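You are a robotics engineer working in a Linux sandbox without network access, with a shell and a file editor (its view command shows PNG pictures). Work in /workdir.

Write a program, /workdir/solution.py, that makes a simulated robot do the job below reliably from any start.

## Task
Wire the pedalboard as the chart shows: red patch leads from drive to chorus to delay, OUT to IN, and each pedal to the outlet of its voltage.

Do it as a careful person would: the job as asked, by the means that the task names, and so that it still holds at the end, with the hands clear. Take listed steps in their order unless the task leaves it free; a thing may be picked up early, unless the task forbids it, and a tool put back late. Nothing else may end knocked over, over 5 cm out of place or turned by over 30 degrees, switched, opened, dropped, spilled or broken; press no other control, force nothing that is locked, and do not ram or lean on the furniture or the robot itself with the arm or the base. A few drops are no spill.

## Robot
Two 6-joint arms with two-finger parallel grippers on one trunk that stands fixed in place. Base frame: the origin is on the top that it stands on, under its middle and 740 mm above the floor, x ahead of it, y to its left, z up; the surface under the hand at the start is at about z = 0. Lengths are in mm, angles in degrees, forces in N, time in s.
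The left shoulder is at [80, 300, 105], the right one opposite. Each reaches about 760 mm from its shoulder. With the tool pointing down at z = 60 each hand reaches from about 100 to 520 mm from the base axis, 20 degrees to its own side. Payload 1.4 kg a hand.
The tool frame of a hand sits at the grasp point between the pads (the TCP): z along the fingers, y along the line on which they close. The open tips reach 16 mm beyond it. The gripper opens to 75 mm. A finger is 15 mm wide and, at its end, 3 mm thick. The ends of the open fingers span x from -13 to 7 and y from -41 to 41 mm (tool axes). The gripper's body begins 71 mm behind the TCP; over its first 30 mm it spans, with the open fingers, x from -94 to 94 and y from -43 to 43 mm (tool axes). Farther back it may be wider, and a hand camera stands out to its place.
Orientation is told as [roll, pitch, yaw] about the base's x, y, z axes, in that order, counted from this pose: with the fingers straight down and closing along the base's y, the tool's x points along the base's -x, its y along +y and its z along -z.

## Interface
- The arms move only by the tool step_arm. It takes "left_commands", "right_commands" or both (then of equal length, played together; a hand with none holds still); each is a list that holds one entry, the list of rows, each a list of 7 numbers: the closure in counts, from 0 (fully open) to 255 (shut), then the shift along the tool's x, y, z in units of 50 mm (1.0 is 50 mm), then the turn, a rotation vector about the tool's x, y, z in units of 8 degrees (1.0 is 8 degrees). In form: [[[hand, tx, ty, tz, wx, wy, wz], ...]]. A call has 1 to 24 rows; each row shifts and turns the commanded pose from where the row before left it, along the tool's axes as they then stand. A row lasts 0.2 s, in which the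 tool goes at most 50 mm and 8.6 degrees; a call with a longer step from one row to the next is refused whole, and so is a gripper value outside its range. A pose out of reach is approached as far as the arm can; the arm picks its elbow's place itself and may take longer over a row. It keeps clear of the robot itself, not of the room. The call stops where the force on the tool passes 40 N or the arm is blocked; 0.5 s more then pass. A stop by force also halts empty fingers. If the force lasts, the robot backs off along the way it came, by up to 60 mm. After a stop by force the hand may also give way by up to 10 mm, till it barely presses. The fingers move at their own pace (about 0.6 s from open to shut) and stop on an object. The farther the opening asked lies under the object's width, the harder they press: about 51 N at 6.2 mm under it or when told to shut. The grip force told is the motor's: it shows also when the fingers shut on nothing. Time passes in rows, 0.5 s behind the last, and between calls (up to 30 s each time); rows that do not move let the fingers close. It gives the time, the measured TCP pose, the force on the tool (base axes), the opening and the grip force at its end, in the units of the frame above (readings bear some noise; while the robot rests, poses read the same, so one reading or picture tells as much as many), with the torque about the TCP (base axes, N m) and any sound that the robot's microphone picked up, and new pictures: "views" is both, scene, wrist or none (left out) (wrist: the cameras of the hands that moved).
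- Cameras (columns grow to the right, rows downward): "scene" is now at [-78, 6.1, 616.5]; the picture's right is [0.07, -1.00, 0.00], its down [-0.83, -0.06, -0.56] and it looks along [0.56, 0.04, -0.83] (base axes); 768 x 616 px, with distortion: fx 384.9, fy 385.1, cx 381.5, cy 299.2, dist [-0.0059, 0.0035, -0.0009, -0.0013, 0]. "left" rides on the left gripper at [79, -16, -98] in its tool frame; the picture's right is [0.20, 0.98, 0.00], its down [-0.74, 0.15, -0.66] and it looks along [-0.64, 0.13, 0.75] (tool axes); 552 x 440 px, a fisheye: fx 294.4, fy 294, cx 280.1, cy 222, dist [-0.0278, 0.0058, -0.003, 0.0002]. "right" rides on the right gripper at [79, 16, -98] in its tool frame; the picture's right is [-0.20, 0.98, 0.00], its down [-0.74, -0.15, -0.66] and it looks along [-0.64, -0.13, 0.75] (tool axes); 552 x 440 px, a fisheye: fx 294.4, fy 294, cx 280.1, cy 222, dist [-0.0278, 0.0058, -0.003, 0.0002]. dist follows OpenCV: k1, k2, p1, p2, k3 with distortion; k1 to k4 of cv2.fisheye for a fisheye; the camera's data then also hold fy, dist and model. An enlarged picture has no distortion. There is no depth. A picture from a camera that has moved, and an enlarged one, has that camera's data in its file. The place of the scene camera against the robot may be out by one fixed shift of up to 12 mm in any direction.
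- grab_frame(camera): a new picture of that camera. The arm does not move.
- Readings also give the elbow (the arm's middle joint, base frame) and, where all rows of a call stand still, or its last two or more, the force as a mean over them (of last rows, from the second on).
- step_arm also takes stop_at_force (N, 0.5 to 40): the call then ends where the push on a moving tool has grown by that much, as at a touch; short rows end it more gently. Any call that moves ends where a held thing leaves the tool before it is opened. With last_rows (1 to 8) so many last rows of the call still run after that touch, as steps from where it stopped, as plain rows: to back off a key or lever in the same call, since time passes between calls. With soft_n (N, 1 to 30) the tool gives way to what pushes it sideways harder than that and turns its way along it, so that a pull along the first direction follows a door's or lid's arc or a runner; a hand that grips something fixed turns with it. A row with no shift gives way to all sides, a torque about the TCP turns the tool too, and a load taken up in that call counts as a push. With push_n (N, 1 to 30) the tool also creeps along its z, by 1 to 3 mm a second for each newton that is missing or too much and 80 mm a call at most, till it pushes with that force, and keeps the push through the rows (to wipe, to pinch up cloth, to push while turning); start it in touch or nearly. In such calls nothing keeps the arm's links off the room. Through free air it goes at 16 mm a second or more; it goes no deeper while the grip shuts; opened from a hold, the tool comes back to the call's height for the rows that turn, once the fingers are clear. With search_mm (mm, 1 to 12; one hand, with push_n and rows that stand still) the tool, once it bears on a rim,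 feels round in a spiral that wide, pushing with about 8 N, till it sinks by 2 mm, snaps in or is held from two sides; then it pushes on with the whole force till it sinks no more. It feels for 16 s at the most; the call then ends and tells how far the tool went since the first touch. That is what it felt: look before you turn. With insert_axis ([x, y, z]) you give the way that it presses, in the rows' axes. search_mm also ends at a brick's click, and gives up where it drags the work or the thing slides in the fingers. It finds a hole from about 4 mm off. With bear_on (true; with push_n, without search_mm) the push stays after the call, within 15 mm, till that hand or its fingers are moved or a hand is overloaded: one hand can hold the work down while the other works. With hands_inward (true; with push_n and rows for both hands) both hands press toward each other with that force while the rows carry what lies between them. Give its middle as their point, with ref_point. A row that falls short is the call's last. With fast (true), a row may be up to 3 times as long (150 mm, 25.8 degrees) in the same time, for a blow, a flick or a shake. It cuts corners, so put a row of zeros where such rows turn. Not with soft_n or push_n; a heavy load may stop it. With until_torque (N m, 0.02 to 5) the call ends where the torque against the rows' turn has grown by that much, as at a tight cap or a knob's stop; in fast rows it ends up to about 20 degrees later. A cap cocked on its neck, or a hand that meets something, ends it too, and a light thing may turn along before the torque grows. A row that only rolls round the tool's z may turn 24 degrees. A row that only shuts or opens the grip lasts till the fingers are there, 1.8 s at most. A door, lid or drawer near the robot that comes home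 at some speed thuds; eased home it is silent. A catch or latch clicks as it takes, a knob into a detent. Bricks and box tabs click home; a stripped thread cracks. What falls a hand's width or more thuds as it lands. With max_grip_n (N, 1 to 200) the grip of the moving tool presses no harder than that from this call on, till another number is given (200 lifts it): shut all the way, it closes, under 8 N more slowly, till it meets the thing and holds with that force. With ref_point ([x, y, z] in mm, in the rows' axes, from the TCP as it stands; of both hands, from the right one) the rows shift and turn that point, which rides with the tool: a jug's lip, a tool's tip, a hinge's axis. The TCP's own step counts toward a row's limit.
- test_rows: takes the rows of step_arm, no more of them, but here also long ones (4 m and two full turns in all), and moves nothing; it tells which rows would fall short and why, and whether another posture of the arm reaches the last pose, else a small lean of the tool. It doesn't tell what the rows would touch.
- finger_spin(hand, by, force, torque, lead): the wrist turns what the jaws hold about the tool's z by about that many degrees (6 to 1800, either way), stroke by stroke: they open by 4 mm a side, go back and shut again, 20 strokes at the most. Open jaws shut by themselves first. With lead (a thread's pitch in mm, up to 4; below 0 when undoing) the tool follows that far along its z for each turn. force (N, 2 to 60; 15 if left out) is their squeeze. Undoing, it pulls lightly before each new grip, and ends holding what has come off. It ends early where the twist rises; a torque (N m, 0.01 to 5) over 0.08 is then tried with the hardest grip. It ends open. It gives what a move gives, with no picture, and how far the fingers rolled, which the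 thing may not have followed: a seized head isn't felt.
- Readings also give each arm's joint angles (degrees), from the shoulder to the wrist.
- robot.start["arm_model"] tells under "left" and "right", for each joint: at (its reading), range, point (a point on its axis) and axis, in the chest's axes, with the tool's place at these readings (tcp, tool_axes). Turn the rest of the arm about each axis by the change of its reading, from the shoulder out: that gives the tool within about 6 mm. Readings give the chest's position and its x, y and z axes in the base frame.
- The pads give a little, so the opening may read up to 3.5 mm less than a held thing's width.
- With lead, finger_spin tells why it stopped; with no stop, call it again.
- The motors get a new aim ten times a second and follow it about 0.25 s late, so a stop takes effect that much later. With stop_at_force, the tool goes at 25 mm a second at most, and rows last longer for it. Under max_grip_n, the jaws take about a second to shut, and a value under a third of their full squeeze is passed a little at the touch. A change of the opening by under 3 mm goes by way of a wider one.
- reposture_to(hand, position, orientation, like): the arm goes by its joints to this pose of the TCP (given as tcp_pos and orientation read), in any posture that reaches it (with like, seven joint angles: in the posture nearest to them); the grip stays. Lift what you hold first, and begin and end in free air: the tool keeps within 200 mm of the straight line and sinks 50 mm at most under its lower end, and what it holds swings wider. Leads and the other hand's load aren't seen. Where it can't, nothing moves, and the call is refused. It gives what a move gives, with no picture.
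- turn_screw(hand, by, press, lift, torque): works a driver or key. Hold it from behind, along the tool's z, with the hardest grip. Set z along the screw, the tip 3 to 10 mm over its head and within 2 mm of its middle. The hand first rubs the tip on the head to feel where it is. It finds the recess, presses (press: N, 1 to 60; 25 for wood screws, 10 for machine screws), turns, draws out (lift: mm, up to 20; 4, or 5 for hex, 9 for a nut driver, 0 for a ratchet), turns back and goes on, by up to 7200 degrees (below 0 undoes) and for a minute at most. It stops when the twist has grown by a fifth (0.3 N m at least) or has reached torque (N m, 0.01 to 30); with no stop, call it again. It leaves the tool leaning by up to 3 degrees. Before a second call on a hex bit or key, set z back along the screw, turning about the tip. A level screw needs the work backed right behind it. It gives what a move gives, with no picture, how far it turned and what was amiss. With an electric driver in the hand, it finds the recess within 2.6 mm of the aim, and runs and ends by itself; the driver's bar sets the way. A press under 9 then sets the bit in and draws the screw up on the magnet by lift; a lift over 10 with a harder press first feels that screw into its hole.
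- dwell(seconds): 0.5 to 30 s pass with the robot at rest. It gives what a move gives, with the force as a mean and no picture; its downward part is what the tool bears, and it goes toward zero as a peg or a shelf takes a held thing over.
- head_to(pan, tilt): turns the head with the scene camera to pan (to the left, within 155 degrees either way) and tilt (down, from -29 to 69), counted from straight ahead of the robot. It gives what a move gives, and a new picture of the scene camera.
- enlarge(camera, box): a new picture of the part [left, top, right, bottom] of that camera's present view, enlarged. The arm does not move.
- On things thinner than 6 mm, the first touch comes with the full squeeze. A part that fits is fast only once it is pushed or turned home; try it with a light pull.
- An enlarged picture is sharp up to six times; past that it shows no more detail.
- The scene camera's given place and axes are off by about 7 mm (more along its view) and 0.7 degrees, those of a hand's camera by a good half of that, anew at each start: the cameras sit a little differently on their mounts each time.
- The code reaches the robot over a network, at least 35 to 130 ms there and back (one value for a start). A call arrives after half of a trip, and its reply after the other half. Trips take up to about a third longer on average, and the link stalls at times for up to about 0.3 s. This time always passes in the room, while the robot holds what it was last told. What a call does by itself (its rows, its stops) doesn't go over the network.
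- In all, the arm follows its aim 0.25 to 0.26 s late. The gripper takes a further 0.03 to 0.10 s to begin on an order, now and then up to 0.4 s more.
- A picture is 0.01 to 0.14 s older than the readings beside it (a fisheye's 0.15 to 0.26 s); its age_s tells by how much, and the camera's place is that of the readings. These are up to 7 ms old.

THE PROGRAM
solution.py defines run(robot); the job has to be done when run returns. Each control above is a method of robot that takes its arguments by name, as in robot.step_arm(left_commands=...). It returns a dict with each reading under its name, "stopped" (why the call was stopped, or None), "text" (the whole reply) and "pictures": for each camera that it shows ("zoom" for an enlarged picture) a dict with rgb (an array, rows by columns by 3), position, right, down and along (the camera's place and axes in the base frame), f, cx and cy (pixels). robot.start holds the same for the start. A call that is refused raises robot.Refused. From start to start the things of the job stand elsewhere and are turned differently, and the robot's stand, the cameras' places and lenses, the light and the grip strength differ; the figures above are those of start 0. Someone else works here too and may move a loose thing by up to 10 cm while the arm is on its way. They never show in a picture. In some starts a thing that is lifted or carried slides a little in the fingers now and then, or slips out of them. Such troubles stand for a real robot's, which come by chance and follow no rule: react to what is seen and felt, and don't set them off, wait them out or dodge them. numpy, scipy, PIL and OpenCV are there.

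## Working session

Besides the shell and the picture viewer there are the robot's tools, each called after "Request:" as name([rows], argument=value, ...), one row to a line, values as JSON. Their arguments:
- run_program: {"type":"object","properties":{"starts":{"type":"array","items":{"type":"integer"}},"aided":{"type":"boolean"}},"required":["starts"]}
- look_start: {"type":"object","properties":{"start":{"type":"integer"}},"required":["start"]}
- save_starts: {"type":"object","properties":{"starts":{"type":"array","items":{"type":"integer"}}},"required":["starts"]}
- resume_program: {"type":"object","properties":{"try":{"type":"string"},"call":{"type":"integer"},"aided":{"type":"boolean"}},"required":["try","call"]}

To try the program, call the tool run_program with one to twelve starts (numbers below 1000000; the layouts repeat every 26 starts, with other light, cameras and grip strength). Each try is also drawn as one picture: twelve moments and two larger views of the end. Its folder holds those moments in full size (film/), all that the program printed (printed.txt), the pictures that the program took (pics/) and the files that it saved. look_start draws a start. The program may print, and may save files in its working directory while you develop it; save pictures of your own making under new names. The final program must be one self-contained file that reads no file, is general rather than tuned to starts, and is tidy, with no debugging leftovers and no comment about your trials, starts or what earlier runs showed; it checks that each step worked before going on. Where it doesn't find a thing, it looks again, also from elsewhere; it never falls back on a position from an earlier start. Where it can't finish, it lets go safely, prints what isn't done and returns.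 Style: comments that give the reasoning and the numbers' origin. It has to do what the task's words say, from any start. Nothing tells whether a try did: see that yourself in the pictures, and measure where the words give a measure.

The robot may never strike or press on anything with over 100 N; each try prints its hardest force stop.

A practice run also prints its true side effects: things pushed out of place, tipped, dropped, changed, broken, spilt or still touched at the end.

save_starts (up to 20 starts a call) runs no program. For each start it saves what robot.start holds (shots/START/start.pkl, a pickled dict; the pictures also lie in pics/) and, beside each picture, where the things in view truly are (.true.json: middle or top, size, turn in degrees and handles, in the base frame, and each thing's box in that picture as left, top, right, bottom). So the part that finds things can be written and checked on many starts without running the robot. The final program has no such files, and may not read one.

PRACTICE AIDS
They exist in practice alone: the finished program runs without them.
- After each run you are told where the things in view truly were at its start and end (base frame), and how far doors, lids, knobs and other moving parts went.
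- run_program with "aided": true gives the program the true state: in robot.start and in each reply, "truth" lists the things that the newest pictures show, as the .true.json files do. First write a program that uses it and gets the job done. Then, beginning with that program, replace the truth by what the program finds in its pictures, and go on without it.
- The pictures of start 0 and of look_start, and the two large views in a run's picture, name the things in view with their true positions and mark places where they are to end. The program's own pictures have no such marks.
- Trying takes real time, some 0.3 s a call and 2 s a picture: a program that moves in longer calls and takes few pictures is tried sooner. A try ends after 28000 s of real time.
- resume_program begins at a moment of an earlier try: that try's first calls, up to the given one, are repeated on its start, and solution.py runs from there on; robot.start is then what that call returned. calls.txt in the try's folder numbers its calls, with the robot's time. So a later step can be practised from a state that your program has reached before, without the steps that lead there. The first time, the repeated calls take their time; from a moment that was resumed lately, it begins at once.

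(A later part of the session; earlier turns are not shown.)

```bash
cd /workdir && cat src/40_plug.py src/50_table.py
```

```text
# ---------------------------------------------------------------------------------------------
# Plugs as the hand cameras see them. A plug's pose has its origin at the tip, and x pointing
# the way it goes in. Sizes in mm, measured in enlarged pictures.
# ---------------------------------------------------------------------------------------------
class Kind:
    def __init__(self, name, pin, pin_radius, body, radius, boot_radii, cable_radius, cable, home, grips, forces):
        self.name, self.pin, self.body, self.radius, self.cable_radius = name, pin, body, radius, cable_radius
        self.back, self.length = pin + body, pin + body + 10.0
        self.home = home                          # how deep its tip goes into a socket
        self.grips, self.forces = grips, forces
        self.cable = cable                        # its length between the boots
        # radius against distance from the tip: chamfered pin, body, rubber boot
        self.profile = np.array([(0, pin_radius - 1.3), (1.8, pin_radius), (pin, pin_radius), (pin + 0.2, radius),
                                 (self.back - 0.3, radius), (self.back, boot_radii[0]),
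                                 (self.length, boot_radii[1]), (self.length + 0.1, cable_radius)])

    def radius_at(self, s):
        return np.interp(s, *self.profile.T, left=0)


PATCH = Kind("patch", 30.0, 3.1, 34.0, 6.85, (4.1, 3.15), 2.3, 268.0, 30.0, (56, 60, 54), (12, 14, 16))
BARREL = Kind("power", 10.0, 2.7, 26.0, 5.4, (3.3, 2.4), 1.7, 520.0, 10.0, (37, 39, 35), (10, 12, 14))
CORNER = np.array([6.0, 0.0, 16.0])               # between the fingertips' corners on the camera's side (tool axes)


def plug_pose(tip, yaw):
    return Pose(about(Z, yaw), tip)


def heading(v):
    return np.degrees(np.arctan2(v[1], v[0]))


def outline(kind, eye):
    """The plug's edges as seen from `eye` (in the plug's axes): points, tangents, and weights."""
    u = unit(eye * [0, 1, 1])
    v = np.cross(X, u)
    ring = lambda a: np.cos(a) * u + np.sin(a) * v
    edges = []
    for (s0, r0), (s1, r1) in zip(kind.profile, kind.profile[1:]):
        for s in np.arange(s0 + 0.8, s1, 2.0):    # the flanks
            r = r0 + (r1 - r0) * (s - s0) / (s1 - s0)
            for side in (-1, 1):
                edges.append((*(r * ring(side * np.arccos(min(r / (eye @ u), 1))) - s * X), *X, 0.6))
    behind = eye[0] < -kind.length
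    for k, arc, weight in ((1, 0, 1.2), (3, 0, 1.0), (4, np.pi, 1.0), (5, 0, 0.7), (6, 0, 0.5)):
        s, r = kind.profile[k]                    # the rims: of each the half that shows as an edge
        for a in arc + (0 if behind else np.pi) + np.linspace(-1.3, 1.3, 13):
            edges.append((*(r * ring(a) - s * X), *ring(a + np.pi / 2), weight))
    edges = np.array(edges)
    ray = edges[:, None, :3] + unit(eye - edges[:, :3])[:, None] * np.arange(0.5, 40, 0.5)[:, None]
    shows = (np.linalg.norm(ray[..., 1:], axis=-1) > kind.radius_at(-ray[..., 0]) - 0.15).all(1)
    return edges[shows, :3], edges[shows, 3:6], edges[shows, 6]


def behind_fingers(points, eye, gap):
    """Which points (tool axes) the fingers hide: each is a wedge that widens away from its tip."""
    ray = points[:, None] + unit(eye - points)[:, None] * np.arange(1, 70, 1.0)[:, None]
    x, y, up = ray[..., 0], np.abs(ray[..., 1]) - gap / 2, CORNER[2] - ray[..., 2]
    return ((up > 0) & (y > 0) & (y < 3 + 0.4 * up) & (x < CORNER[0] + 0.3 * up) & (x > -1 - 0.75 * up)).any(1)


def edge_maps(rgb, px_per_mm):
    """Strength of edges in eight directions, from 0 to 1; brightness and its changes count little."""
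    image = cv2.GaussianBlur(np.log(rgb + 12), (0, 0), max(0.8, 0.12 * px_per_mm))
    gx, gy = (cv2.Sobel(image, cv2.CV_32F, *d) * px_per_mm / 8 for d in ((1, 0), (0, 1)))
    xx, yy, xy = (gx * gx).mean(-1), (gy * gy).mean(-1), (gx * gy).mean(-1)
    maps = []
    for a in np.arange(8) * np.pi / 8:
        c, s = np.cos(a), np.sin(a)
        across = np.sqrt(np.maximum(xx * c * c + 2 * xy * c * s + yy * s * s, 0))
        along = np.sqrt(np.maximum(xx * s * s - 2 * xy * c * s + yy * c * c, 0))
        g = np.maximum(across - along, 0)
        maps.append(g / (g + 0.3))
    return np.array(maps, np.float32)


def fit_plug(view, kind, guess, sigma, tool, gap):
    """The plug's pose that lays its outline on the picture's edges, searched around a guess.
    sigma: the guess's spread along the plug's x, y, z (mm) and in rise and heading (degrees).
    Returns the pose and the mean edge strength along the outline."""
    px_per_mm = view.f / np.linalg.norm(guess.p - view.pose.p)
    sharp = edge_maps(view.rgb, px_per_mm)
    widened = {mm: np.array([cv2.GaussianBlur(cv2.dilate(m, np.ones((2 * round(mm * px_per_mm / 2) + 1,) * 2)),
                                              (0, 0), mm * px_per_mm / 2) for m in sharp]) for mm in (2.4, 1.0, 0.4)}
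    pivot = -(kind.pin + kind.body / 2) * X
    rng, sigma = np.random.default_rng(0), np.array(sigma, float)

    def placed(d):
        R = turn(np.c_[np.zeros(len(d)), -d[:, 3], d[:, 4]])
        return guess.R @ R, guess(pivot + d[:, :3] - R @ pivot)

    def search(mean, cov, maps, count, rounds):
        R, p = placed(mean[None])
        pose = Pose(R[0], p[0])
        points, tangents, weight = outline(kind, pose.inv()(view.pose.p))
        weight = weight * ~behind_fingers((tool.inv() @ pose)(points), tool.inv()(view.pose.p), gap)
        way = view.pixels(pose(points + 0.1 * tangents)) - view.pixels(pose(points))
        bins = np.rint(np.arctan2(way[:, 0], -way[:, 1]) / (np.pi / 8)).astype(int) % 8
        for _ in range(rounds):
            d = rng.multivariate_normal(mean, cov, count)
            R, p = placed(d)
            px = view.pixels(points @ R.transpose(0, 2, 1) + p[:, None])
            ok = view.inside(px)
            u, v = np.moveaxis(np.rint(px * ok[..., None]).astype(int), -1, 0)
            strength = (maps[bins, v, u] * ok) @ weight / max(weight.sum(), 1)
            score = strength - 0.004 * ((d / sigma) ** 2).sum(1)
            order = np.argsort(-score)[:25]
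            mean, cov = d[order].mean(0), 1.5 * np.cov(d[order].T) + np.diag((0.015 * sigma) ** 2)
        return score[order[0]], strength[order[0]], mean, cov

    results = []
    for slide in (0, -1, 1, -2, 2):               # rims can be taken for one another, so start at several places
        mean, cov = slide * 0.8 * sigma * [1, 0, 0, 0, 0], np.diag((sigma * [0.5, 1, 1, 1, 1]) ** 2)
        for maps, count, rounds in ((widened[2.4], 700, 2 * (sigma[1] > 2)), (widened[1.0], 700, 3), (widened[0.4], 300, 3), (sharp, 200, 5)):
            if rounds:
                score, strength, mean, cov = search(mean, cov, maps, count, rounds)
        results.append((score, strength, mean))
    _, strength, mean = max(results, key=lambda r: r[0])
    R, p = placed(mean[None])
    return Pose(R[0], p[0]), strength


def fingertip_shift(view, gap):
    """How far the fingertips show from where they should be, in a picture whose pose is in tool
    axes; their known distance gives the depth. None if they aren't seen against a plain ground."""
    tips = []
    for side in (-1, 1):
        centre = CORNER + side * (gap / 2 + 1.5) * Y      # a tip is 3 mm thick
        out = unit(np.cross(Y, centre - view.pose.p))
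        points = grid(centre, Y, out * np.sign(out[2]), 11, 11, 0.1)
        image = np.nan_to_num(view.sample(points).max(-1))
        dark = image < (np.percentile(image[:30], 5) + np.median(image[-80:])) / 2
        labels = cv2.connectedComponents(dark.astype(np.uint8))[1]
        if not dark[0].any():
            return None
        rows, cols = np.nonzero(labels == np.bincount(labels[0][dark[0]]).argmax())
        end = cols[(rows > rows.max() - 12) & (rows < rows.max() - 4)]
        if rows.max() > len(image) - 5 or not len(end) or np.ptp(end) > 45:
            return None
        tips.append(points[rows.max(), 0] + 0.1 * end.mean() * Y)
    span = tips[1] - tips[0]
    shift = view.pose.p + (np.mean(tips, 0) - view.pose.p) * (gap + 3) / np.linalg.norm(span) - CORNER
    return shift if np.hypot(span[0], span[2]) < 2 and np.linalg.norm(shift) < 14 else None




# ---------------------------------------------------------------------------------------------
# The table from above: where plugs lie, and which cable joins which
# ---------------------------------------------------------------------------------------------
TABLE = grid([-30, -60, 4.0], Y, X, 500, 310, 1.0)        # all that the arms reach, at a cable's top
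LINK = 5.0                                        # mm between the points of a traced cable
UNTRACED = 14.0                                   # the cost of no trace at all; clear ones cost 2 to 6
CERTAIN = 14.0                                    # log odds that nothing is taken to be surer than


def turn_between(a, b):
    return np.abs((a - b + 180) % 360 - 180)


def apart(points, others):
    """Each point's distance to the nearest of the others."""
    return np.linalg.norm(points[:, None] - others, axis=-1).min(1)


def ramp(value, none, full):
    return np.clip((value - none) / (full - none), 0, 1)


def disc(size):
    return cv2.getStructuringElement(cv2.MORPH_ELLIPSE, (size, size))


def cells(points):
    """Row and column of points in a map of TABLE."""
    at = np.rint(np.asarray(points)[..., :2] - TABLE[0, 0, :2]).astype(int)
    return at[..., 0].clip(0, TABLE.shape[0] - 1), at[..., 1].clip(0, TABLE.shape[1] - 1)


def paint(image, points, width, value):
    cv2.polylines(image, [np.stack(cells(points)[::-1], -1)], False, value, int(width))


def way_of(yaw):
    a = np.radians(yaw)
    return np.stack([np.cos(a), np.sin(a)], -1)


class Lying:
    """A plug on the table, or a stack of them: the middle of its body, its heading, and how well it matched."""

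    def __init__(self, kind, middle, yaw, score=1.0):
        self.kind, self.middle, self.yaw, self.score = kind, np.array(middle, float)[..., :2], yaw, score

    def at(self, s):
        """The point of its axis that lies s mm behind the tip."""
        return self.middle + (self.kind.pin + self.kind.body / 2 - np.asarray(s))[..., None] * way_of(self.yaw)

    @property
    def pose(self):
        return plug_pose(self.at(0) @ [X, Y] + self.kind.radius * Z, self.yaw)


# What a plug looks like from above. Each test names a map, a range behind the tip, some distances
# from the axis (mm), whether the map is high (1) or low (0) there, and how much of the match is
# lost where the worse and the better side fail it. A power plug is known by its outline if it lies
# alone, or by its bright pin, which shows unless it points away from the camera.
BLACK_BODY = [("solid", (12, 34), (0, 2, 3.8), 1, 1, 0), ("solid", (12, 16), (3.5,), 1, 0.5, 0),
              ("solid", (30, 34), (3.5,), 1, 0.4, 0), ("black", (38, 54), (0,), 1, 0.6, 0),
              ("hidden", (12, 34), (0,), 0, 1, 0)]
LOOKS = {
    BARREL: [BLACK_BODY + [("solid", (-8, 2), (0, 3), 0, 0.7, 0), ("solid", (-2, 4), (5.5,), 0, 0.3, 0.3),
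                           ("solid", (12, 34), (9,), 0, 0.3, 0.4), ("solid", (41, 51), (6,), 0, 0.3, 0.3)],
             BLACK_BODY + [("metal", (3, 7), (0,), 1, 0.7, 0), ("solid", (1, 7), (0,), 0, 0.6, 0),
                           ("metal", (1, 7), (7,), 0, 0.1, 0.6), ("solid", (12, 34), (8,), 0, 0.04, 0.2),
                           ("solid", (39, 49), (5.5,), 0, 0.04, 0.1), ("solid", (1, 7), (5,), 0, 0.04, 0.1)]],
    PATCH: [[("red", (66, 84), (0, 1.5), 1, 0.6, 0), ("red", (66, 72), (2.7,), 1, 0.4, 0),
             ("red", (66, 80), (6.5,), 0, 0.15, 0.3), ("red", (4, 60), (0, 3), 0, 1, 0), ("solid", (34, 60), (0, 3), 0, 0.6, 0),
             ("hidden", (20, 60), (0,), 0, 0.6, 0), ("edge", (32, 62), (7,), 1, 0.3, 0.4),
             ("edge", (2, 28), (3.1,), 1, 0.3, 0.4)]]}


class Overhead:
    """Maps of the table's plane, put together from pictures; the earlier ones are the sharper."""

    def __init__(self, views):
        rgb = np.zeros(TABLE.shape, np.float32)
        for view in views[::-1]:
            part = view.sample(TABLE)
            rgb = np.where(np.isnan(part), rgb, part)
        self.rgb = rgb = rgb + 3
        # The bare table is what has the prevailing hue. All else is judged against its local colour.
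        tint = np.log(cv2.blur(rgb, (3, 3)) / np.median(rgb[rgb[..., 0] > 3][::7], 0))
        bare = ((np.ptp(tint, axis=-1) < 0.3) & (np.abs(tint[..., 0]) < 0.6)).astype(np.float32)
        table = ((cv2.blur(rgb * bare[..., None], (61, 61)) + 0.01 * rgb[bare > 0][::7].mean(0))
                 / (cv2.blur(bare, (61, 61))[..., None] + 0.01))
        ratio, hue = rgb / table, np.array([2, 0, -1], np.float32)
        warmth = (rgb @ hue) / (table @ hue)      # about 0.15 on black, grey highlights included, and 0.6 in shadows
        self.maps = {"black": ramp(warmth, 0.62, 0.42),
                     "solid": cv2.morphologyEx(ramp(warmth, 0.5, 0.32), cv2.MORPH_CLOSE, disc(3)),
                     "metal": cv2.dilate(ramp(ratio[..., 2], 0.6, 0.95) * ramp(ratio[..., 2] / ratio[..., 0], 1.05, 1.3), disc(3)),
                     "red": ramp(ratio[..., 0] / ratio[..., 1], 1.45, 1.95) * (ratio[..., 0] > 0.25),
                     "hidden": cv2.dilate(cv2.erode(1 - bare, disc(39)), disc(55)) * (1 - bare)}    # board, robot, unseen
        self.eye = views[0].pose.p
        corners = self.shows_at(np.array(list(itertools.product(*np.transpose(BOARD)))))
        self.board = cv2.fillConvexPoly(0 * bare, cv2.convexHull(np.stack(cells(corners)[::-1], -1)), 1) > 0
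        self.maps["hidden"][self.board] = 1
        shade = cv2.GaussianBlur(np.log(rgb.mean(-1)), (0, 0), 0.6)
        self.slope = np.dstack(np.gradient(shade))
        self.claimed = np.zeros_like(bare)        # cables that are accounted for

    def shows_at(self, points):
        """Where points above the table show in the maps."""
        return self.eye + (points - self.eye) * (self.eye[2] - TABLE[0, 0, 2]) / (self.eye[2] - points[..., 2:])

    def match(self, kind, middles, yaws):
        """How well plugs with these middles and headings agree with the maps, from 0 to 1."""
        ahead, aside = way_of(yaws)[:, None], way_of(yaws + 90)[:, None]

        def passes(name, span, offsets, high, worse, better):
            s, t = (a.reshape(-1, 1) for a in np.meshgrid(np.arange(span[0], span[1] + 1, 2.0), offsets))
            axis = middles[:, None] + (kind.pin + kind.body / 2 - s) * ahead
            at = cells([axis + t * aside, axis - t * aside])
            if name == "edge":
                value = np.abs((self.slope[at] * aside).sum(-1))
                value = np.minimum((value / (value + 0.04)).mean(-1) / 0.75, 1)
            else:
                value = self.maps[name][at].mean(-1)
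            return 1 - np.array([better, worse]) @ np.sort(np.abs(high - value), 0)
        return np.max([np.prod([passes(*test) for test in look], 0) for look in LOOKS[kind]], 0)

    def plugs(self, kind, least=0.5):
        """All that looks like a plug of this kind."""
        free = self.maps["hidden"] == 0
        if kind is BARREL:                        # its body is thicker than a cable
            seeds = (cv2.erode(self.maps["solid"], disc(7)) > 0.5) & free
        else:                                     # its boot is red, 22 mm behind the body's middle
            seeds = (cv2.erode(self.maps["red"], disc(3)) > 0.5) & free
        seeds = TABLE[::2, ::2, :2][seeds[::2, ::2]]
        if not len(seeds):
            return []
        yaws = np.tile(np.arange(-180, 180, 8.0), len(seeds))
        middles = np.repeat(seeds, 45, 0) + (kind is PATCH) * 22 * way_of(yaws)
        scores = np.concatenate([self.match(kind, middles[k:k + 20000], yaws[k:k + 20000])
                                 for k in range(0, len(yaws), 20000)])
        rng, found = np.random.default_rng(0), []
        while scores.max() > least - 0.25 and len(found) < 14:
            best = np.r_[middles[scores.argmax()], yaws[scores.argmax()]]
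            scores[np.linalg.norm(middles - best[:2], axis=1) < 9] = 0
            for spread in (1.0, 0.6, 0.4):
                tries = best + spread * rng.normal(0, [2, 2, 4], (300, 3))
                fit = self.match(kind, tries[:, :2], tries[:, 2])
                best = tries[np.argsort(-fit)[:12]].mean(0)
            lean = (self.shows_at(np.r_[best[:2], kind.radius]) - best)[:2]       # its axis is above a cable's top
            found.append(Lying(kind, best[:2] - lean, best[2], fit.max()))
        return [plug for plug in found if plug.score > least]

    def traces(self, kind, start, ends):
        """Follow the cable from one plug's boot by a beam search. For each of the other plugs: the
        cost of the best smooth line of a cable's length that ends there, and that line. Last comes
        the best line with no set end, as far as the cable shows."""
        cable = np.minimum(cv2.GaussianBlur(self.maps["red" if kind is PATCH else "black"], (0, 0), 1.0) / 0.85, 1)
        missing = np.where(self.maps["hidden"] > 0, 0.45 - 0.2 * cable, np.maximum(1 - cable, 0.25 * self.claimed))
        bends = np.array([-24, -17, -11, -6, -2.5, 0, 2.5, 6, 11, 17, 24])
        offsets = np.repeat(np.arange(-2, 3.0), 5)[:, None] * way_of(start.yaw + 90)
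        at, yaw = start.at(kind.length) + offsets, start.yaw + 180 + np.tile(np.arange(-10, 11.0, 5), 5)
        bend, cost, history = np.zeros(25), np.zeros(25), [(at, np.zeros(25, int))]

        def line_to(index, steps):
            line = []
            for points, parents in history[steps::-1]:
                line.append(points[index])
                index = parents[index]
            return np.array(line[::-1])

        results = [(np.inf, None)] * len(ends)
        for n in range(1, int(1.15 * kind.cable / LINK)):
            parent, change = np.repeat(np.arange(len(at)), len(bends)), np.tile(bends, len(at))
            yaw = yaw[parent] + change
            stride = LINK * way_of(yaw)
            at = at[parent] + stride
            cost = (cost[parent] + (missing[cells(at)] + missing[cells(at - stride / 2)]) / 2
                    + (change / 40) ** 2 + ((change - bend[parent]) / 40) ** 2)
            order = np.argsort(cost)
            state = np.rint(np.c_[at / 2, yaw % 360 / 8][order]) @ [1e6, 1e3, 1]
            keep = order[np.sort(np.unique(state, return_index=True)[1])[:700]]
            at, yaw, bend, cost = at[keep], yaw[keep], change[keep], cost[keep]
            history.append((at, parent[keep]))
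            short = abs(n * LINK / kind.cable - 1)
            for k, end in enumerate(ends if short < 0.2 else []):
                total = (cost + (np.linalg.norm(at - end.at(kind.length), axis=1) / 4) ** 2
                         + (turn_between(yaw, end.yaw) / 25) ** 2 + (short / 0.06) ** 2)
                if total.min() < results[k][0]:
                    results[k] = total.min(), line_to(total.argmin(), n)
        line = line_to(0, int(0.95 * kind.cable / LINK))
        shown = np.cumsum(0.2 - missing[cells(line)])
        return results + [(np.inf, line[:shown.argmax() + 1])]


class End:
    """One plug of a lead: in a socket, or else where it was last seen lying."""

    def __init__(self, kind):
        self.kind, self.mate, self.socket, self.seen, self.cable = kind, None, None, None, None
        self.places = []                          # where it lay, or should have got to
        self.stirred = self.laid = False          # since then, has its lead been touched? Was it laid there by hand?
        self.sureness = 0.0                       # log odds that its mate is the right one
        self.traced = UNTRACED                    # the cost of the trace to its mate
        self.caught = False                       # does the board hold its cable?
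        self.home = False                         # is it known to sit all the way in its socket?
        self.tried = []                           # the moves made with it so far

    def unplug(self):
        self.places, self.stirred = [Lying(self.kind, SOCKETS[self.socket] - 70 * X, 0.0)], True
        self.socket, self.home, self.cable = None, False, None


def distinct(plugs):
    """The best first; of two that share a body or a boot, only the better."""
    kept = []
    for plug in sorted(plugs, key=lambda p: -p.score):
        own = plug.at(np.linspace(plug.kind.pin + 6, plug.kind.length, 9))
        if all(np.sort(apart(own, p.at(np.arange(0, p.kind.length + 20, 2.0))))[2] > 5.5 for p in kept):
            kept.append(plug)
    return kept


def pairings(ends):
    """All ways to pair these off."""
    if not ends:
        return [frozenset()]
    return [rest | {frozenset((ends[0], mate))} for mate in ends[1:]
            for rest in pairings([end for end in ends[1:] if end is not mate])]


def unlike(end, plug):
    """How much speaks against a plug in sight being this end. Costs are in units of log odds, here
    from how far plugs stray: left alone mostly under 4 mm, laid down 10 to 50, else up to 200."""
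    cost = 25 * max(0.88 - plug.score, 0)
    if end.places:
        moved = min(np.linalg.norm(plug.middle - p.middle) + turn_between(plug.yaw, p.yaw) / 4 for p in end.places)
        cost += min(moved / 4, 1.5 if end.stirred else 5) + min(moved / 15, 3) * end.laid + moved / 60
    return cost


def against_cable(found, traced):
    """What speaks against two plugs being mates, from the costs of the traces between them; the
    last row is for a plug out of sight. A trace says little, since it can change cables where they
    cross, and get lost in a curl. At a pinch, the two plugs of a lead lie close."""
    joined = np.pad(np.minimum(np.minimum(traced, traced.T), UNTRACED), (0, 1), constant_values=UNTRACED)
    for (i, a), (j, b) in itertools.permutations(enumerate(found), 2):
        joined[i, j] += min(np.linalg.norm(a.middle - b.middle) / 30, 3.5)
    return 0.45 * joined


def share_out(free, anchors, found, joined, beliefs, finished):
    """Which of the found plugs is which free end (-1: not in sight), and which ends are mates.
    All ways are tried. joined: what speaks against a cable between two plugs, the anchors last.
    beliefs: what spoke against each pairing so far; it is brought up to date. Thus plugs that
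    can't be told apart in a heap leave their pairing open, till a cable shows clearly."""
    ends = free + anchors
    ways = np.array([way + tuple(range(len(found), len(found) + len(anchors)))
                     for way in itertools.product(range(-1, len(found)), repeat=len(free))
                     if len(set(way) - {-1}) == len(way) - way.count(-1)])
    column = dict(zip(ends, ways.T))
    own = sum(np.array([unlike(end, plug) for plug in found] + [10.0])[column[end]] for end in free)
    known = {pairing: min([cost for old, cost in beliefs.items() if pairing <= old], default=CERTAIN * bool(beliefs))
             for pairing in pairings(ends) if not any(pair <= set(anchors) for pair in pairing)}
    costs = {pairing: own + cost + sum(joined[column[a], column[b]] for a, b in pairing) for pairing, cost in known.items()}
    likeliest = min(costs, key=lambda pairing: costs[pairing].min())
    best, least = ways[costs[likeliest].argmin()], costs[likeliest].min()
    beliefs.clear()
    for row in np.flatnonzero((np.sort(ways) == np.sort(best)).all(1)):       # the same plugs under other names
        name = {ends[i]: ends[j] for i, j in zip(np.argsort(ways[row], kind="stable"), np.argsort(best, kind="stable"))}
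        for pairing, cost in costs.items():
            renamed = frozenset(frozenset(map(name.get, pair)) for pair in pairing) | finished
            beliefs[renamed] = min(beliefs.get(renamed, CERTAIN), cost[row] - least)
    for pair in likeliest:
        for end, mate in itertools.permutations(pair):
            end.mate = mate
            end.sureness = min([cost for pairing, cost in beliefs.items() if pair not in pairing], default=CERTAIN)
    return dict(zip(ends, best))


def identify(overhead, ends, plugged, beliefs, closer=()):
    """Tell which of the plugs in sight is which end, by where the ends were before, and which are
    mates, by their cables. `plugged` maps the ends that are in sockets to how they show from above.
    closer: maps from the hand cameras, which may show more plugs."""
    kind, free = ends[0].kind, [end for end in ends if end not in plugged]
    found = [p for p in distinct([p for maps in (overhead, *closer) for p in maps.plugs(kind)])
             if all(np.linalg.norm(p.middle - q.middle) > 14 or turn_between(p.yaw, q.yaw) > 20
                    for q in plugged.values())][:len(free) + 2]
    finished = [pair for pair in itertools.combinations(plugged, 2) if pair[0].mate is pair[1]]
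    for end, mate in finished:                    # their cables lead to no loose plug
        cost, line = overhead.traces(kind, plugged[end], [plugged[mate]])[0]
        if cost < 20:
            paint(overhead.claimed, line, 4, 1)
    anchors = [end.mate for end in free if end.mate in plugged]
    starts = found + [plugged[end] for end in anchors]
    traces = [overhead.traces(kind, start, starts) for start in starts]
    joined = np.array([[t[0] for t in row[:-1]] for row in traces]).reshape(len(starts), len(starts))
    index = share_out(free, anchors, found, against_cable(found, joined), beliefs, frozenset(map(frozenset, finished)))
    for end, i in index.items():
        j = index[end.mate]
        end.seen, end.cable = starts[i] if i >= 0 else None, None
        if i >= 0:
            end.places, end.stirred, end.laid = [end.seen], False, False
            options = [(UNTRACED, traces[i][-1][1], 1)] + [(*traces[i][j], 1), (*traces[j][i], -1)] * int(j >= 0)
            end.traced, line, way = min(options, key=lambda option: option[0])
            end.cable = line[::way]
```

```bash
cd /workdir && cat src/60_bench.py
```

```text
# ---------------------------------------------------------------------------------------------
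# The bench: what is known of the scene, and how it is kept up to date
# ---------------------------------------------------------------------------------------------
def hand_points(opening):
    """Points on the outside of the fingers, the gripper's body, its camera and the wrist (tool axes)."""
    points = [(x, side * (opening / 2 + out), CORNER[2] - up)
              for up in (0, 7, 15, 25, 40, 60) for side in (-1, 1) for out in (0, 3 + 0.4 * up)
              for x in np.linspace(-1 - 0.75 * up, 6 + 0.3 * up, 4)]
    points += itertools.product((-94, -60, -25, 10), (-48, 0, 48), (-71, -130))
    points += itertools.product((71, 105), (-33, 0, 33), (-88, -122))
    return np.array(points, float)


class Bench:
    def __init__(self, robot):
        self.robot = robot
        self.left, self.right = self.arms = [Arm(robot, side) for side in ("left", "right")]
        self.left.other, self.right.other = self.right, self.left
        self.ends = [End(kind) for kind in [PATCH] * 4 + [BARREL] * 6]
        for k, end in enumerate(self.ends):
            end.mate = self.ends[k ^ 1]
        self.beliefs = {PATCH: {}, BARREL: {}}    # what speaks against each way to pair the plugs
        self.scene = self.views = self.overhead = None
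        self.labels = []
        self.misses = []                          # where fingers have come down in vain

    @property
    def filled(self):
        return {end.socket: end for end in self.ends if end.socket}

    def plugs_in(self, link):
        """How many of a connection's two sockets are filled."""
        return sum(socket in self.filled for socket in link[1:])

    @property
    def marks(self):
        return [mark for mark in HOLES if mark.socket not in self.filled] + self.labels

    def missed(self, points):
        """What it costs to take hold where that has failed before."""
        return 4 * sum(np.linalg.norm(points - miss, axis=-1) < 15 for miss in self.misses)

    def paid_out(self, end, spot):
        """Note that the lead has hung from this end, so that the plug now at the spot is its mate."""
        end.mate.places, end.mate.laid = [spot], True
        beliefs = self.beliefs[end.kind]
        beliefs.update({pairing: CERTAIN for pairing in beliefs if frozenset((end, end.mate)) not in pairing})

    def enlarge_table(self, wide):
        """Three-fold enlargements of the table: left and right in front of the board, and beside it."""
        return [enlarged(self.robot, "scene", wide, wide.pixels(np.array([x, y, 0.0])), np.array([256, 205]))
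                for x, y in ((-130, 130), (-130, -280), (110, -370))]

    def find_frame(self):
        """Find the board for the first time, turning the head if it has to. Returns the pictures."""
        for pan, tilt in ((0, 56), (15, 52), (-15, 52), (0, 45)):
            wide = View(self.robot.head_to(pan=pan, tilt=tilt)["pictures"]["scene"])
            board = find_board(wide)
            if board is None:
                continue
            wide.pose = board.inv() @ wide.told
            coarse_register(wide, [12, 12, 12, 0.8, 0.8, 0.8])
            views = self.enlarge_table(wide)
            if len(register(views[:2], self.marks, [10, 10, 10, 0.5, 0.5, 0.5], (8, 3))) < 6:
                continue
            wide.pose = views[2].pose = views[0].pose
            self.labels = print_marks(views[:2])
            base = wide.pose @ wide.told.inv()    # the robot stands on the same table, so it is level
            board = base.inv()
            for arm in self.arms:
                arm.base = Pose(turn(heading(board.R[:, 0]) * Z), board.p * [1, 1, 0]).inv()
            self.scene = wide
            return views
        raise Setback("the pedalboard isn't in sight")

    def follow_frame(self):
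        """The head stands still, so what its pictures show to have changed is the board's slide
        over the table. The frame goes with the board. Returns the pictures, None if it is lost."""
        wide = View(self.robot.grab_frame(camera="scene")["pictures"]["scene"])
        wide.pose = before = self.scene.pose
        flat = [15, 15, 0.01, 0.001, 0.001, 3]
        for search in (False, True):
            if search:
                wide.pose = self.left.base.inv() @ before
                board = find_board(wide)
                if board is None:
                    return None
                wide.pose = board.inv() @ wide.pose
                coarse_register(wide, [20, 20, 0.01, 0.001, 0.001, 2])
            views = self.enlarge_table(wide)
            if len(register(views[:2], self.marks, flat, (8, 3))) >= 8:
                wide.pose = views[2].pose = views[0].pose
                for arm in self.arms:
                    arm.base = wide.pose @ before.inv() @ arm.base
                self.scene = wide
                return views
        return None

    def look_down(self, place):
        """A map of the table round a place, from a hand camera 230 mm above it. None if none gets there."""
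        options = [(arm, tool_pose([*(place + 30 * way_of(yaw)), 130], yaw)) for arm in self.arms for yaw in range(-90, 91, 30)]
        options = [(arm, tool) for arm, tool in options if arm.slack(tool) > 6 and self.room(tool, OPEN) > 15]
        if not options:
            return None
        arm, tool = max(options, key=lambda option: option[0].slack(option[1]))
        arm.move(tool, speed=48, rest=2)
        view = arm.zoom(place @ [X, Y] + 70 * np.array([X, -X, Y, -Y]))
        arm.park()
        return Overhead([view])

    def look(self, closer_at=()):
        """Take the arms out of the way, and find the board and all loose plugs."""
        closer = [maps for maps in map(self.look_down, closer_at) if maps]
        for arm in self.arms:
            arm.park()
        views = (self.scene and self.follow_frame()) or self.find_frame()
        self.overhead, self.views = Overhead(views + [self.scene]), views
        for hole, view in itertools.product(HOLES, views[:2]):    # a plug can be pulled out again by its cable
            if hole.socket in self.filled and hole.find(view, 2.5, tones(view)[0]) is not None:
                print("SETBACK came out", hole.socket)
                self.filled[hole.socket].unplug()
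        for kind in (PATCH, BARREL):
            ends = [end for end in self.ends if end.kind is kind]
            if not all(end.socket for end in ends):
                identify(self.overhead, ends, {end: self.projected(end) for end in ends if end.socket},
                         self.beliefs[kind], closer)

    def projected(self, end):
        """Where a plug in a socket shows in the table's plane."""
        kind = end.kind
        boot = self.overhead.shows_at(SOCKETS[end.socket] + (kind.home - kind.length) * X)
        return Lying(kind, boot + (kind.body / 2 + 10) * X, 0.0)

    def depths(self):
        """How deep each plug sits in its socket, by six-fold enlargements; None where it doesn't show clearly."""
        depths, no_hand = {}, Pose(p=-1000 * Z)
        for name, (y, *_) in BOXES.items():
            ends = [end for socket, end in self.filled.items() if socket[0] == name]
            if ends:
                view = enlarged(self.robot, "scene", self.scene, self.scene.pixels([-20, y, SOCKET_Z]), np.array([128, 103]))
                register([view], self.marks, [0.5, 0.5, 0.5, 0.05, 0.05, 0.05], (2.5,))
            for end in ends:
                home = Pose(p=SOCKETS[end.socket] + MOUTH + end.kind.home * X)
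                plug, strength = fit_plug(view, end.kind, home, [5, 0.5, 0.5, 1, 1], no_hand, 0)
                print("   depth", end.socket, round(strength, 2), plug.minus(home))
                depths[end] = plug.p[0] if strength > 0.25 else None
        return depths

    def sight(self, arm, rough=False):
        """The tool's true pose by the marks that its camera sees; None if they aren't found.
        rough: the arm's model may still be centimetres off, so begin with the boxes' colours."""
        view = arm.view()
        believed = view.pose
        if rough:
            coarse_register(view, [15, 15, 15, 3, 3, 3])
        found = register([view], self.marks, [5, 5, 5, 2, 2, 2] if rough else [3, 3, 3, 1, 1, 1], (12, 6, 2.5))
        print("   sight", arm.side, len(found), view.pose.minus(believed))
        if len(found) < (8 if rough else 3) or sum(not mark.socket for _, mark, _ in found) < 2:
            return None                           # holes alone could be taken for their neighbours
        return view.pose @ arm.mount.inv()

    def find_fingertips(self, arm):
        """The fingers are what stays dark in pictures from several places over the table; their
        tips show where the camera truly sits."""
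        out = 1 if arm is self.left else -1
        arm.opening, brightest = 70, 0
        for k, (x, y) in enumerate(((235, 160), (215, 120), (245, 90), (225, 50), (250, 130), (225, 190), (210, 80))):
            go(arm, arm.base @ tool_pose([x, y * out, 90], -45 * out), speed=48, rest=2)
            tips = arm.zoom(arm.pose([CORNER + 40 * Y, CORNER - 40 * Y]))
            tips.rgb = brightest = np.maximum(brightest, tips.rgb)
            tips.pose = arm.mount
            shift = fingertip_shift(tips, arm.gap)
            print("   tips", shift)
            if k >= 2 and shift is not None:
                arm.mount = arm.mount.shifted(-shift)
                return
        raise Setback(f"the {arm.side} camera doesn't show the fingertips clearly")

    def calibrate(self, arm):
        """Look at the board from several postures, to learn the arm's errors."""
        self.find_fingertips(arm)
        out = 1 if arm is self.left else -1
        middle = BOXES["chorus" if arm is self.left else "delay"][0]
        for x, aside, z, yaw, pitch in ((-170, 70, 90, 10, 5), (-110, 120, 100, -25, 20), (-100, 30, 110, 0, 20),
                                        (-140, -20, 130, 15, 25), (-190, 110, 90, -10, 0), (-130, 60, 90, -15, 15),
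                                        (-110, -40, 100, -20, 10), (-90, 80, 100, 10, 10)):
            tool = tool_pose([x, middle + aside * out, z], yaw * out, pitch)
            if len(arm.sights) < 3 and arm.slack(tool) > 8 and arm.room(tool) > 20:
                if arm.move(tool, speed=48, rest=2):
                    arm.park()
                    continue
                tool = self.sight(arm, rough=not arm.sights)
                if tool is not None:
                    arm.learn(tool @ arm.mount)
        print("   errors", arm.errors)
        if len(arm.sights) < 2:
            raise Setback(f"the {arm.side} camera doesn't find the board")

    def obstacles(self):
        """Boxes (low corner, high corner) that the hands must keep out of."""
        boxes = [BOARD,
                 ((175, -220, 0), (400, 220, 320)),               # the chart behind it
                 ((-900, -900, 0), (900, WALL + 15, 900))]
        for name, (y, half, depth, top, _) in BOXES.items():
            boxes.append(((0, y - half, 0), (depth, y + half, top)))
            if name in PEDALS:                    # knobs and switch
                boxes.append(((22, y - half, 0), (depth, y + half, top + 22)))
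        for socket, end in self.filled.items():
            y, r = SOCKETS[socket][1], end.kind.radius
            boxes.append(((end.kind.home - end.kind.length, y - r, 0), (0, y + r, SOCKET_Z + r)))
            if end.kind is PATCH:                 # its stiff cable stands out before it bends
                boxes.append(((-70, y - 2, 0), (0, y + 2, SOCKET_Z)))
        return np.array(boxes, float)

    def room(self, tool, opening):
        """The least distance between the hand in this pose and an obstacle."""
        points, boxes = tool(hand_points(opening))[:, None], self.obstacles()
        gaps = np.maximum(np.maximum(boxes[:, 0] - points, points - boxes[:, 1]), 0)
        return np.linalg.norm(gaps, axis=-1).min()
```

```bash
cd /workdir && cat src/70_hand.py
```

```text
# ---------------------------------------------------------------------------------------------
# What a hand does with a plug or a cable
# ---------------------------------------------------------------------------------------------
HOVER = 24.0                                      # fingertips over the table for a close look: 10 above a plug
CARRY = 70.0                                      # a carried plug's height: the fingers clear plugged ones by 17
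LIFT = 50.0                                       # the least by which an arm must be able to rise from a grip
HANG = BARREL.cable + 2 * BARREL.length - BARREL.grips[0]      # a power lead, from the fingertips to its other tip
TOP = HANG + 100                                  # held this high, it hangs clear of the knobs
# The hand's heights as it lets a lead down. At first it draws the tip over the table, to stop its swing and aim it.
PAYING_OUT = np.r_[HANG - 15, HANG - 15, np.linspace(HANG - 30, CARRY, 18)]
FLEX = 0.3                                        # mm that the readings run ahead for each newton of push
FINGER = 22.5                                     # a finger leaning 20 degrees meets a box this far ahead of CORNER


def fingers_at(point, yaw, pitch):
    """The tool's pose with its fingertips' corners at this point."""
    return tool_pose(point, yaw, pitch) @ Pose(p=-CORNER)


def grip_on(kind, s, pitch, reverse=False):
    """A lying plug's pose in tool axes, with the fingertips on the table s mm behind its tip."""
    return fingers_at(np.zeros(3), 180 * reverse, pitch).inv() @ plug_pose([s, 0, kind.radius], 0)


def opening_for(radius):
    return 2 * radius + 10                        # 5 mm a side: twice the error after a close look


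def raised(pose, z):
    return Pose(pose.R, pose.p * [1, 1, 0] + z * Z)


def above(arm, tool, z):
    """The pose raised to this height, or as far as the arm reaches there."""
    return next((raised(tool, h) for h in np.arange(z, tool.p[2], -10) if arm.slack(raised(tool, h)) > 1), tool)


def check_arrival(arm, goal, stopped):
    miss = goal.minus(arm.pose)
    if stopped and (stopped != "out of reach" or np.linalg.norm(miss[:3]) > 8):
        raise Setback(f"the {arm.side} arm was stopped ({stopped})")
    if np.linalg.norm(miss[:3]) > 20 or np.linalg.norm(miss[3:]) > 7:     # friction leaves up to 14 mm and 3 degrees
        print("   held back", miss)
        arm.move(arm.pose, free=False)            # give way, or it would spring off once it lets go
        raise Setback(f"the {arm.side} arm was held back")


def go(arm, *goals, **options):
    """A move through free air."""
    check_arrival(arm, goals[-1], arm.move(*goals, **options))


def draw(arm, *goals):
    """A move with a lead in the hand, checked every 25 mm. The soft arm yields about 3 mm for each
    newton, so a snag shows before the pull is at the 10 N that draw a plug out of its socket."""
    worst = np.zeros(2)
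    for q in arm.way_through(goals, 25):
        check_arrival(arm, arm.pose_at(q), arm.play(arm.rows_along([q])))
        worst = np.maximum(worst, np.linalg.norm(arm.pose_at(q).minus(arm.pose).reshape(2, 3), axis=1))
    print("   drawn", worst)


def come_over(arm, tool):
    """Bring the empty hand to just above a pose, from well above the knobs."""
    go(arm, above(arm, tool, 125), tool.shifted(HOVER * Z), speed=45, rest=2)


def come_down(arm, tool, *heights):
    """Lower the fingers by short steps to these heights over a pose on the table. Aimed 1 mm into
    the table, the soft joints rest them on it with a few newtons."""
    for height in heights:
        if arm.creep(tool.shifted(height * Z)):
            raise Setback(f"the {arm.side} arm was stopped on its way down")
        print("   down", height, arm.pose.minus(tool.shifted(height * Z)), arm.force)


def check_hold(arm, radius):
    """The pads give, so the opening reads up to 3 mm under the width of what they hold."""
    if not -3.2 < arm.gap - 2 * radius < 0.5:
        raise Setback(f"the {arm.side} hand holds {arm.gap:.1f} mm instead of {2 * radius:.1f}")


def enclose(arm, tool, kind):
    """Bring the fingers down round a lying plug. Returns whether they got there, rather than onto it.
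    They close to just over its width while they are still above any cable on the table, and so
    sweep none in. If they press already, there is a cable on the plug."""
    come_down(arm, tool, HOVER - 5, HOVER - 8, 6.5)
    arm.holding = True
    arm.grip(2 * kind.radius + 1)
    print("   round", arm.gap, arm.squeeze)
    if arm.squeeze > 7:
        raise Setback(f"there is more than the {kind.name} plug between the fingers")
    come_down(arm, tool, -1)
    return arm.pose.p[2] - tool.p[2] < 5.5


def grasp(arm, kind):
    arm.holding = True
    arm.grip(0)
    check_hold(arm, kind.radius)


def pinch(arm, kind):
    """Take a cable lightly, with the fingers asked to go 2 mm under its width: the full squeeze
    would press it into the pads."""
    arm.holding = True
    arm.grip(2 * kind.cable_radius - 2)
    print("   pinch", arm.gap, arm.squeeze)
    if arm.squeeze < 3.5 or arm.gap > 2 * kind.cable_radius + 0.8:
        raise Setback(f"the {arm.side} hand doesn't feel one {kind.name} cable")


def close_look(arm, kind, guess, sigma, wider=None):
    """The plug's pose in an enlarged picture of the hand camera. Clear outlines score over 0.5.
    wider: the spread for a second search, as a plug that rests on cables can lie askew."""
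    view = arm.zoom(guess([0 * X, -kind.length * X]))
    plug, strength = fit_plug(view, kind, guess, sigma, arm.pose, arm.gap)
    if wider and strength < 0.45:
        other, better = fit_plug(view, kind, guess, wider, arm.pose, arm.gap)
        print("   wider", round(strength, 2), round(better, 2))
        if better > max(0.4, strength + 0.08):
            plug, strength = other, better
    print("   fit", round(strength, 2), guess.R.T @ (plug(-kind.back * X) - guess(-kind.back * X)), guess.R.T @ plug.minus(guess)[3:])
    note("fit", view=view.pose, kind=kind.name, guess=guess, plug=plug, tool=arm.pose, gap=arm.gap, sigma=sigma)
    if strength < 0.3:
        raise Setback(f"the {kind.name} plug isn't where it should be")
    return plug


def find_cable(arm, kind, tool):
    """How far to the side of the fingertips' place a cable lies. Red and black are both dark in
    green; the best line of a cable's width counts, the nearer the better."""
    centre, step, r = tool(CORNER) + kind.cable_radius * Z, 0.4, kind.cable_radius
    view = arm.zoom(centre + np.outer([-20, 20], tool.R[:, 1]))
    offsets, best = np.arange(-40, 41) * step, (0.35, None)
    for angle in range(-24, 25, 8):
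        aside = about(Z, angle) @ tool.R[:, 1]
        green = np.nan_to_num(view.sample(grid(centre, aside, np.cross(Z, aside), 16, 7, step))[..., 1])
        dark = ramp(green / (np.percentile(green, 80) + 1), 0.75, 0.45).mean(0)
        band = np.convolve(dark, np.abs(offsets) < r, "same") * step / (2 * r)
        flanks = np.interp(offsets + np.array([[-2 * r - 1], [2 * r + 1]]), offsets, band)
        score = band - 0.3 * flanks.sum(0) - (offsets / 22) ** 2 - (angle / 80) ** 2
        if score.max() > best[0]:
            best = score.max(), offsets[score.argmax()] * aside
    print("   cable at", best)
    if best[1] is None:
        raise Setback(f"the {kind.name} cable isn't where it should be")
    return best[1]


def let_go(arm):
    """Open just enough and rise straight up."""
    arm.grip(min(arm.gap + 9, OPEN) if arm.holding else arm.opening)
    arm.holding = False
    tool = arm.pose
    arm.move(above(arm, tool, tool.p[2] + 20), above(arm, tool, max(tool.p[2] + 25, 120)), speed=30, rest=0)


def tilted(kind, plug, rise):
    """A plug's pose, turned about its middle to point this many degrees upwards."""
    ahead = (kind.pin + kind.body / 2) * X
    R = about(Z, heading(plug.R[:, 0])) @ about(Y, -rise)
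    return Pose(R, plug(-ahead) + R @ ahead)


def pick(bench, arm, end, tool, held, height):
    """Take a lying plug and lift it to a height. Its cable may hold its tail up, and the hand then
    leans with it as far as it can. Returns its pose in tool axes, as near to `held` as that allows."""
    kind, plug, opening = end.kind, end.seen.pose, arm.opening
    swing = plug.inv() @ tool @ held              # how the closing fingers will turn it
    come_over(arm, tool)
    for again in (True, False):
        plug = close_look(arm, kind, plug, [5, 5, 2.5, 2, 6], [8, 8, 6, 10, 16])
        rise = np.degrees(np.arcsin(plug.R[2, 0]))
        rise *= abs(rise) > 7                     # less is the fit's own error
        plug = tilted(kind, plug, rise)
        tools = [tilted(kind, plug, share * rise) @ swing @ held.inv() for share in (1, 0.7, 0.4, 0)]
        tool = next((t for t in tools if arm.slack(t) > 2 and bench.room(t, arm.opening) > 1), tools[-1])
        end.stirred = end.mate.stirred = True
        if rise:
            print("   tilted", rise, tool.minus(tools[0]))
            go(arm, tool.shifted((HOVER + 5) * Z), speed=15)
        if enclose(arm, tool, kind) or not again:
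            break
        arm.grip(opening)
        go(arm, arm.pose.shifted(15 * Z), tool.shifted(HOVER * Z), speed=15, rest=2)
    grasp(arm, kind)
    # Near the board it may lie under the deck or a plugged plug, so draw it out low first.
    x, y, _ = plug([0 * X, -kind.length * X]).T
    out = tool.shifted([-max(0, x.max() + 48) * (np.abs(y).min() < BOARD[1][1] and x.min() < 0), 0, 5])
    draw(arm, tool.shifted(3 * Z), out, above(arm, out, tool.p[2] + height))
    print("   gap", arm.gap)
    check_hold(arm, kind.radius)
    return tool.inv() @ plug @ swing


def lay(arm, end, held, spot, via=()):
    """Put the held plug down at a spot, without a drop."""
    tool = spot.pose @ held.inv()
    draw(arm, *[plug @ held.inv() for plug in via], tool.shifted(LIFT * Z))
    check_hold(arm, end.kind.radius)
    arm.move(tool.shifted(10 * Z), tool, speed=15, free=False)
    end.places, end.laid = [spot], True
    let_go(arm)


def tow(arm, end, tool, goal):
    """Pinch a lead's cable and draw it low over the table, so that the plug follows from under
    whatever lies on it. 15 mm clears other cables and plugs."""
    come_over(arm, tool)
    tool = tool.shifted(find_cable(arm, end.kind, tool))
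    end.stirred = end.mate.stirred = True
    come_down(arm, tool, HOVER - 5, HOVER - 8, -1.5)
    pinch(arm, end.kind)
    draw(arm, tool.shifted(15 * Z), goal.shifted((15 + tool(CORNER)[2]) * Z), goal.shifted(3 * Z))
    print("   towed", arm.gap, arm.pose.minus(goal), arm.force)
    let_go(arm)


def aloft(arm, points, z):
    """The tool's poses with the fingertips this high over points. It heads away from the shoulder,
    and the higher it is the more it pitches up, as the arm's reach demands."""
    points = np.asarray(points, float)
    z = np.broadcast_to(z, points.shape[:-1])
    yaw = heading((points - arm.base(arm.chain.points[0])[:2]).T)
    return fingers_at(points @ [X, Y] + z[..., None] * Z, yaw, np.interp(z, (160, 290, TOP), (20, 45, 125)))


def glide(arm, point, z):
    """A move that starts and ends gently. It lasts for three swings of the hanging lead, and so adds next to none."""
    start, t = arm.pose_at(arm.aim)(CORNER), np.linspace(0, 1, 23)[1:]
    way = start + np.outer(t - np.sin(2 * np.pi * t) / (2 * np.pi), [*point, z] - start)
    go(arm, *[aloft(arm, p[:2], p[2]) for p in way], speed=49, free=False)


def hoist(arm, end, point):
    """Raise the held plug over a point till its whole lead hangs free of all the others. A free
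    lead bends the soft wrist by under 2 degrees; each newton of pull adds about one."""
    for z in np.linspace(130, HANG - 15, 12):
        tool = aloft(arm, point, z)
        go(arm, tool, speed=25, free=False)
        print("   up", round(z), tool.minus(arm.pose), arm.gap)
        if np.linalg.norm(tool.minus(arm.pose)[3:]) > 4:
            end.caught = end.mate.caught = True
            raise Setback(f"the {end.kind.name} lead is caught")
    glide(arm, point, TOP)
    check_hold(arm, end.kind.radius)


def pay_out(arm, end, path):
    """Let the hanging lead down along a path. Its other plug comes to lie at the start, pointing away from it."""
    glide(arm, path[0], TOP)
    glide(arm, path[0], PAYING_OUT[0])
    go(arm, *[aloft(arm, point, z) for point, z in zip(path[1:-1], PAYING_OUT[1:-1])], speed=22, rest=0)
    check_hold(arm, end.kind.radius)


def sink(arm):
    """Bring a hoisted plug straight down to where plugs are carried."""
    *point, height = arm.pose(CORNER)
    if height > 130:
        arm.move(*[aloft(arm, point, z) for z in np.linspace(height, 100, 8)], speed=25, free=False)


class Plugging:
    """A plug in the hand on its way into a socket, steered by the hand camera."""

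    def __init__(self, bench, arm, end, socket, held):
        self.bench, self.arm, self.end, self.socket, self.held = bench, arm, end, socket, held
        self.kind, self.mouth = end.kind, Pose(p=SOCKETS[socket] + MOUTH)
        self.error = np.zeros(6)                  # the plug's true pose against the arm's model of it
        self.misjudged = np.zeros(3)              # where the camera shows the plug, against where it is

    def tool_at(self, depth, aside=np.zeros(3)):
        return self.mouth.shifted(depth * X + aside).nudged(-self.error) @ self.held.inv()

    def felt(self):
        """The tip's place against the socket's mouth, by the readings."""
        return (self.arm.pose @ self.held).p + self.error[:3] - self.mouth.p

    def seen(self, learn=False):
        """The same by the camera, which also brings the error up to date."""
        arm, tool = self.arm, self.bench.sight(self.arm)
        if tool is None:
            raise Setback("the hand camera doesn't find the board where it was")
        if learn and np.linalg.norm(tool.p - arm.pose.p) < 8:
            arm.learn(tool @ arm.mount)
        self.error = (tool @ self.held).shifted(-self.misjudged).minus(arm.pose @ self.held)
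        print("   tip", (tool @ self.held).minus(self.mouth), arm.force, arm.gap)
        return self.felt()

    def pushing(self, depth, force, speed):
        way = self.arm.way_through([self.tool_at(depth + FLEX * force)], speed)
        return self.arm.rows_along(way, (force * X, self.held.p))

    def look_at_grip(self):
        """See how the plug really sits in the fingers."""
        arm = self.arm
        check_hold(arm, self.kind.radius)
        self.held = arm.pose.inv() @ close_look(arm, self.kind, arm.pose @ self.held, [3.5, 0.8, 2, 4, 1.5])
        if -self.held.inv()(CORNER)[0] < 0.6 * self.kind.home + FINGER:       # from there it can be pushed on
            raise Setback("the grip is too near the tip for the plug to go in")

    def approach(self, via, height):
        """Come down before the socket, once the board is seen to be still in its place."""
        arm, rise = self.arm, (height - SOCKET_Z) * Z
        depth = next((d for d in (-28, -22) if arm.room(self.tool_at(d, rise)) > 10), -16)
        draw(arm, *[plug @ self.held.inv() for plug in via], self.tool_at(depth, rise))
        arm.play(arm.still(1))
        check_hold(arm, self.kind.radius)
        self.seen()
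        go(arm, self.tool_at(-16), rest=2)

    def set_in(self):
        """Set the tip into the mouth; its chamfer finds the hole from 2 mm off. The push comes
        only then, as in free air the wrist would carry the tip upwards."""
        arm = self.arm
        self.look_at_grip()
        self.seen(learn=True)
        go(arm, self.tool_at(-13), self.tool_at(-9), speed=6, rest=2)
        self.seen()
        for step in range(5):
            depth = self.felt()[0]
            if depth > -3:                        # no room left to line up in
                go(arm, self.tool_at(-12), self.tool_at(-9), speed=6)
            arm.creep(self.tool_at(max(self.felt()[0] + 1.5, -6)), 6)
            print("   before", self.felt())
            if np.linalg.norm(self.felt()[1:]) < 0.7 + 0.15 * step:
                break
        arm.creep(self.tool_at(3), 4)
        print("   touched", self.felt())
        arm.play(self.pushing(3.5, 2, 3) + arm.still(2))
        print("   entered", self.felt())

    def press(self):
        """Push till the plug snaps home. The aim sweeps ahead at a steady force, which keeps the
        wrist from bending and jamming the pin. Over 16 N the board would slide. Between the pushes
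        the arm relaxes, which lets a tip on the rim slide in. Returns the depth that it gets to."""
        arm, kind, depth = self.arm, self.kind, self.felt()[0]
        self.end.socket, self.end.seen, self.end.home = self.socket, None, False
        for k, force in enumerate(kind.forces):
            stopped = arm.play(self.pushing(depth - 1, force, 4) + self.pushing(kind.home + 1, force, 2.2) + arm.still(1))
            heard = arm.heard
            print("   pushed", force, self.felt(), arm.force, arm.heard, stopped)
            arm.play(self.pushing(min(self.felt()[0] - FLEX * force, kind.home), 0, 4) + arm.still(1))
            depth = kind.home if "snap" in heard + arm.heard else self.seen()[0]
            self.end.home = depth > kind.home - 0.7
            if self.end.home or depth < (0.5, 3.5, 3.5)[k]:
                break
        return depth

    def insert(self):
        """Bring the plug from before its socket into it, and let go."""
        for _ in range(3):
            self.set_in()
            depth = self.press()
            if depth >= 3.5:
                return let_go(self.arm)
            # The tip stands on the face, so whatever depth the camera showed was its own error,
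            # which lies along its line of sight.
            self.end.socket = None
            ray = self.mouth.p - (self.arm.pose @ self.arm.mount).p
            self.misjudged = self.misjudged + np.clip(depth, -2.5, 2.5) * ray / ray[0]
            print("   on the rim", depth, self.misjudged)
            go(self.arm, self.tool_at(-16), speed=8, rest=2, free=False)
        raise Setback(f"the {self.kind.name} plug doesn't enter its socket")

    def take_again(self, depth):
        """Take hold of a plug that sits part of the way in its socket."""
        arm = self.arm
        arm.opening = opening_for(self.kind.radius)
        come_over(arm, self.tool_at(depth))
        self.seen()
        try:
            plug = close_look(arm, self.kind, self.tool_at(depth) @ self.held, [4, 1, 1, 2, 2])
        except Setback:
            self.end.unplug()
            raise
        tool = plug @ self.held.inv()
        go(arm, tool.shifted(HOVER * Z), tool, speed=12)
        grasp(arm, self.kind)

    def pull_out(self):
        """Draw the plug straight out of its socket, and lift it."""
        arm, self.end.home = self.arm, False
        self.take_again(self.kind.home)
        for force in (4, 8, 12):                  # no more than it takes, as the arm springs back when it comes
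            arm.play(self.pushing(self.kind.home, -force, 4) + self.pushing(-25, -force, 2.5) + arm.still(1))
            print("   pulled", self.felt(), arm.force, arm.heard)
            if self.felt()[0] < -15:
                self.end.unplug()
                go(arm, self.tool_at(-28), self.tool_at(-28, (CARRY - SOCKET_Z) * Z), speed=15, free=False)
                return check_hold(arm, self.kind.radius)
        arm.move(arm.pose, free=False)
        let_go(arm)
        raise Setback(f"the {self.kind.name} plug doesn't come out")
```

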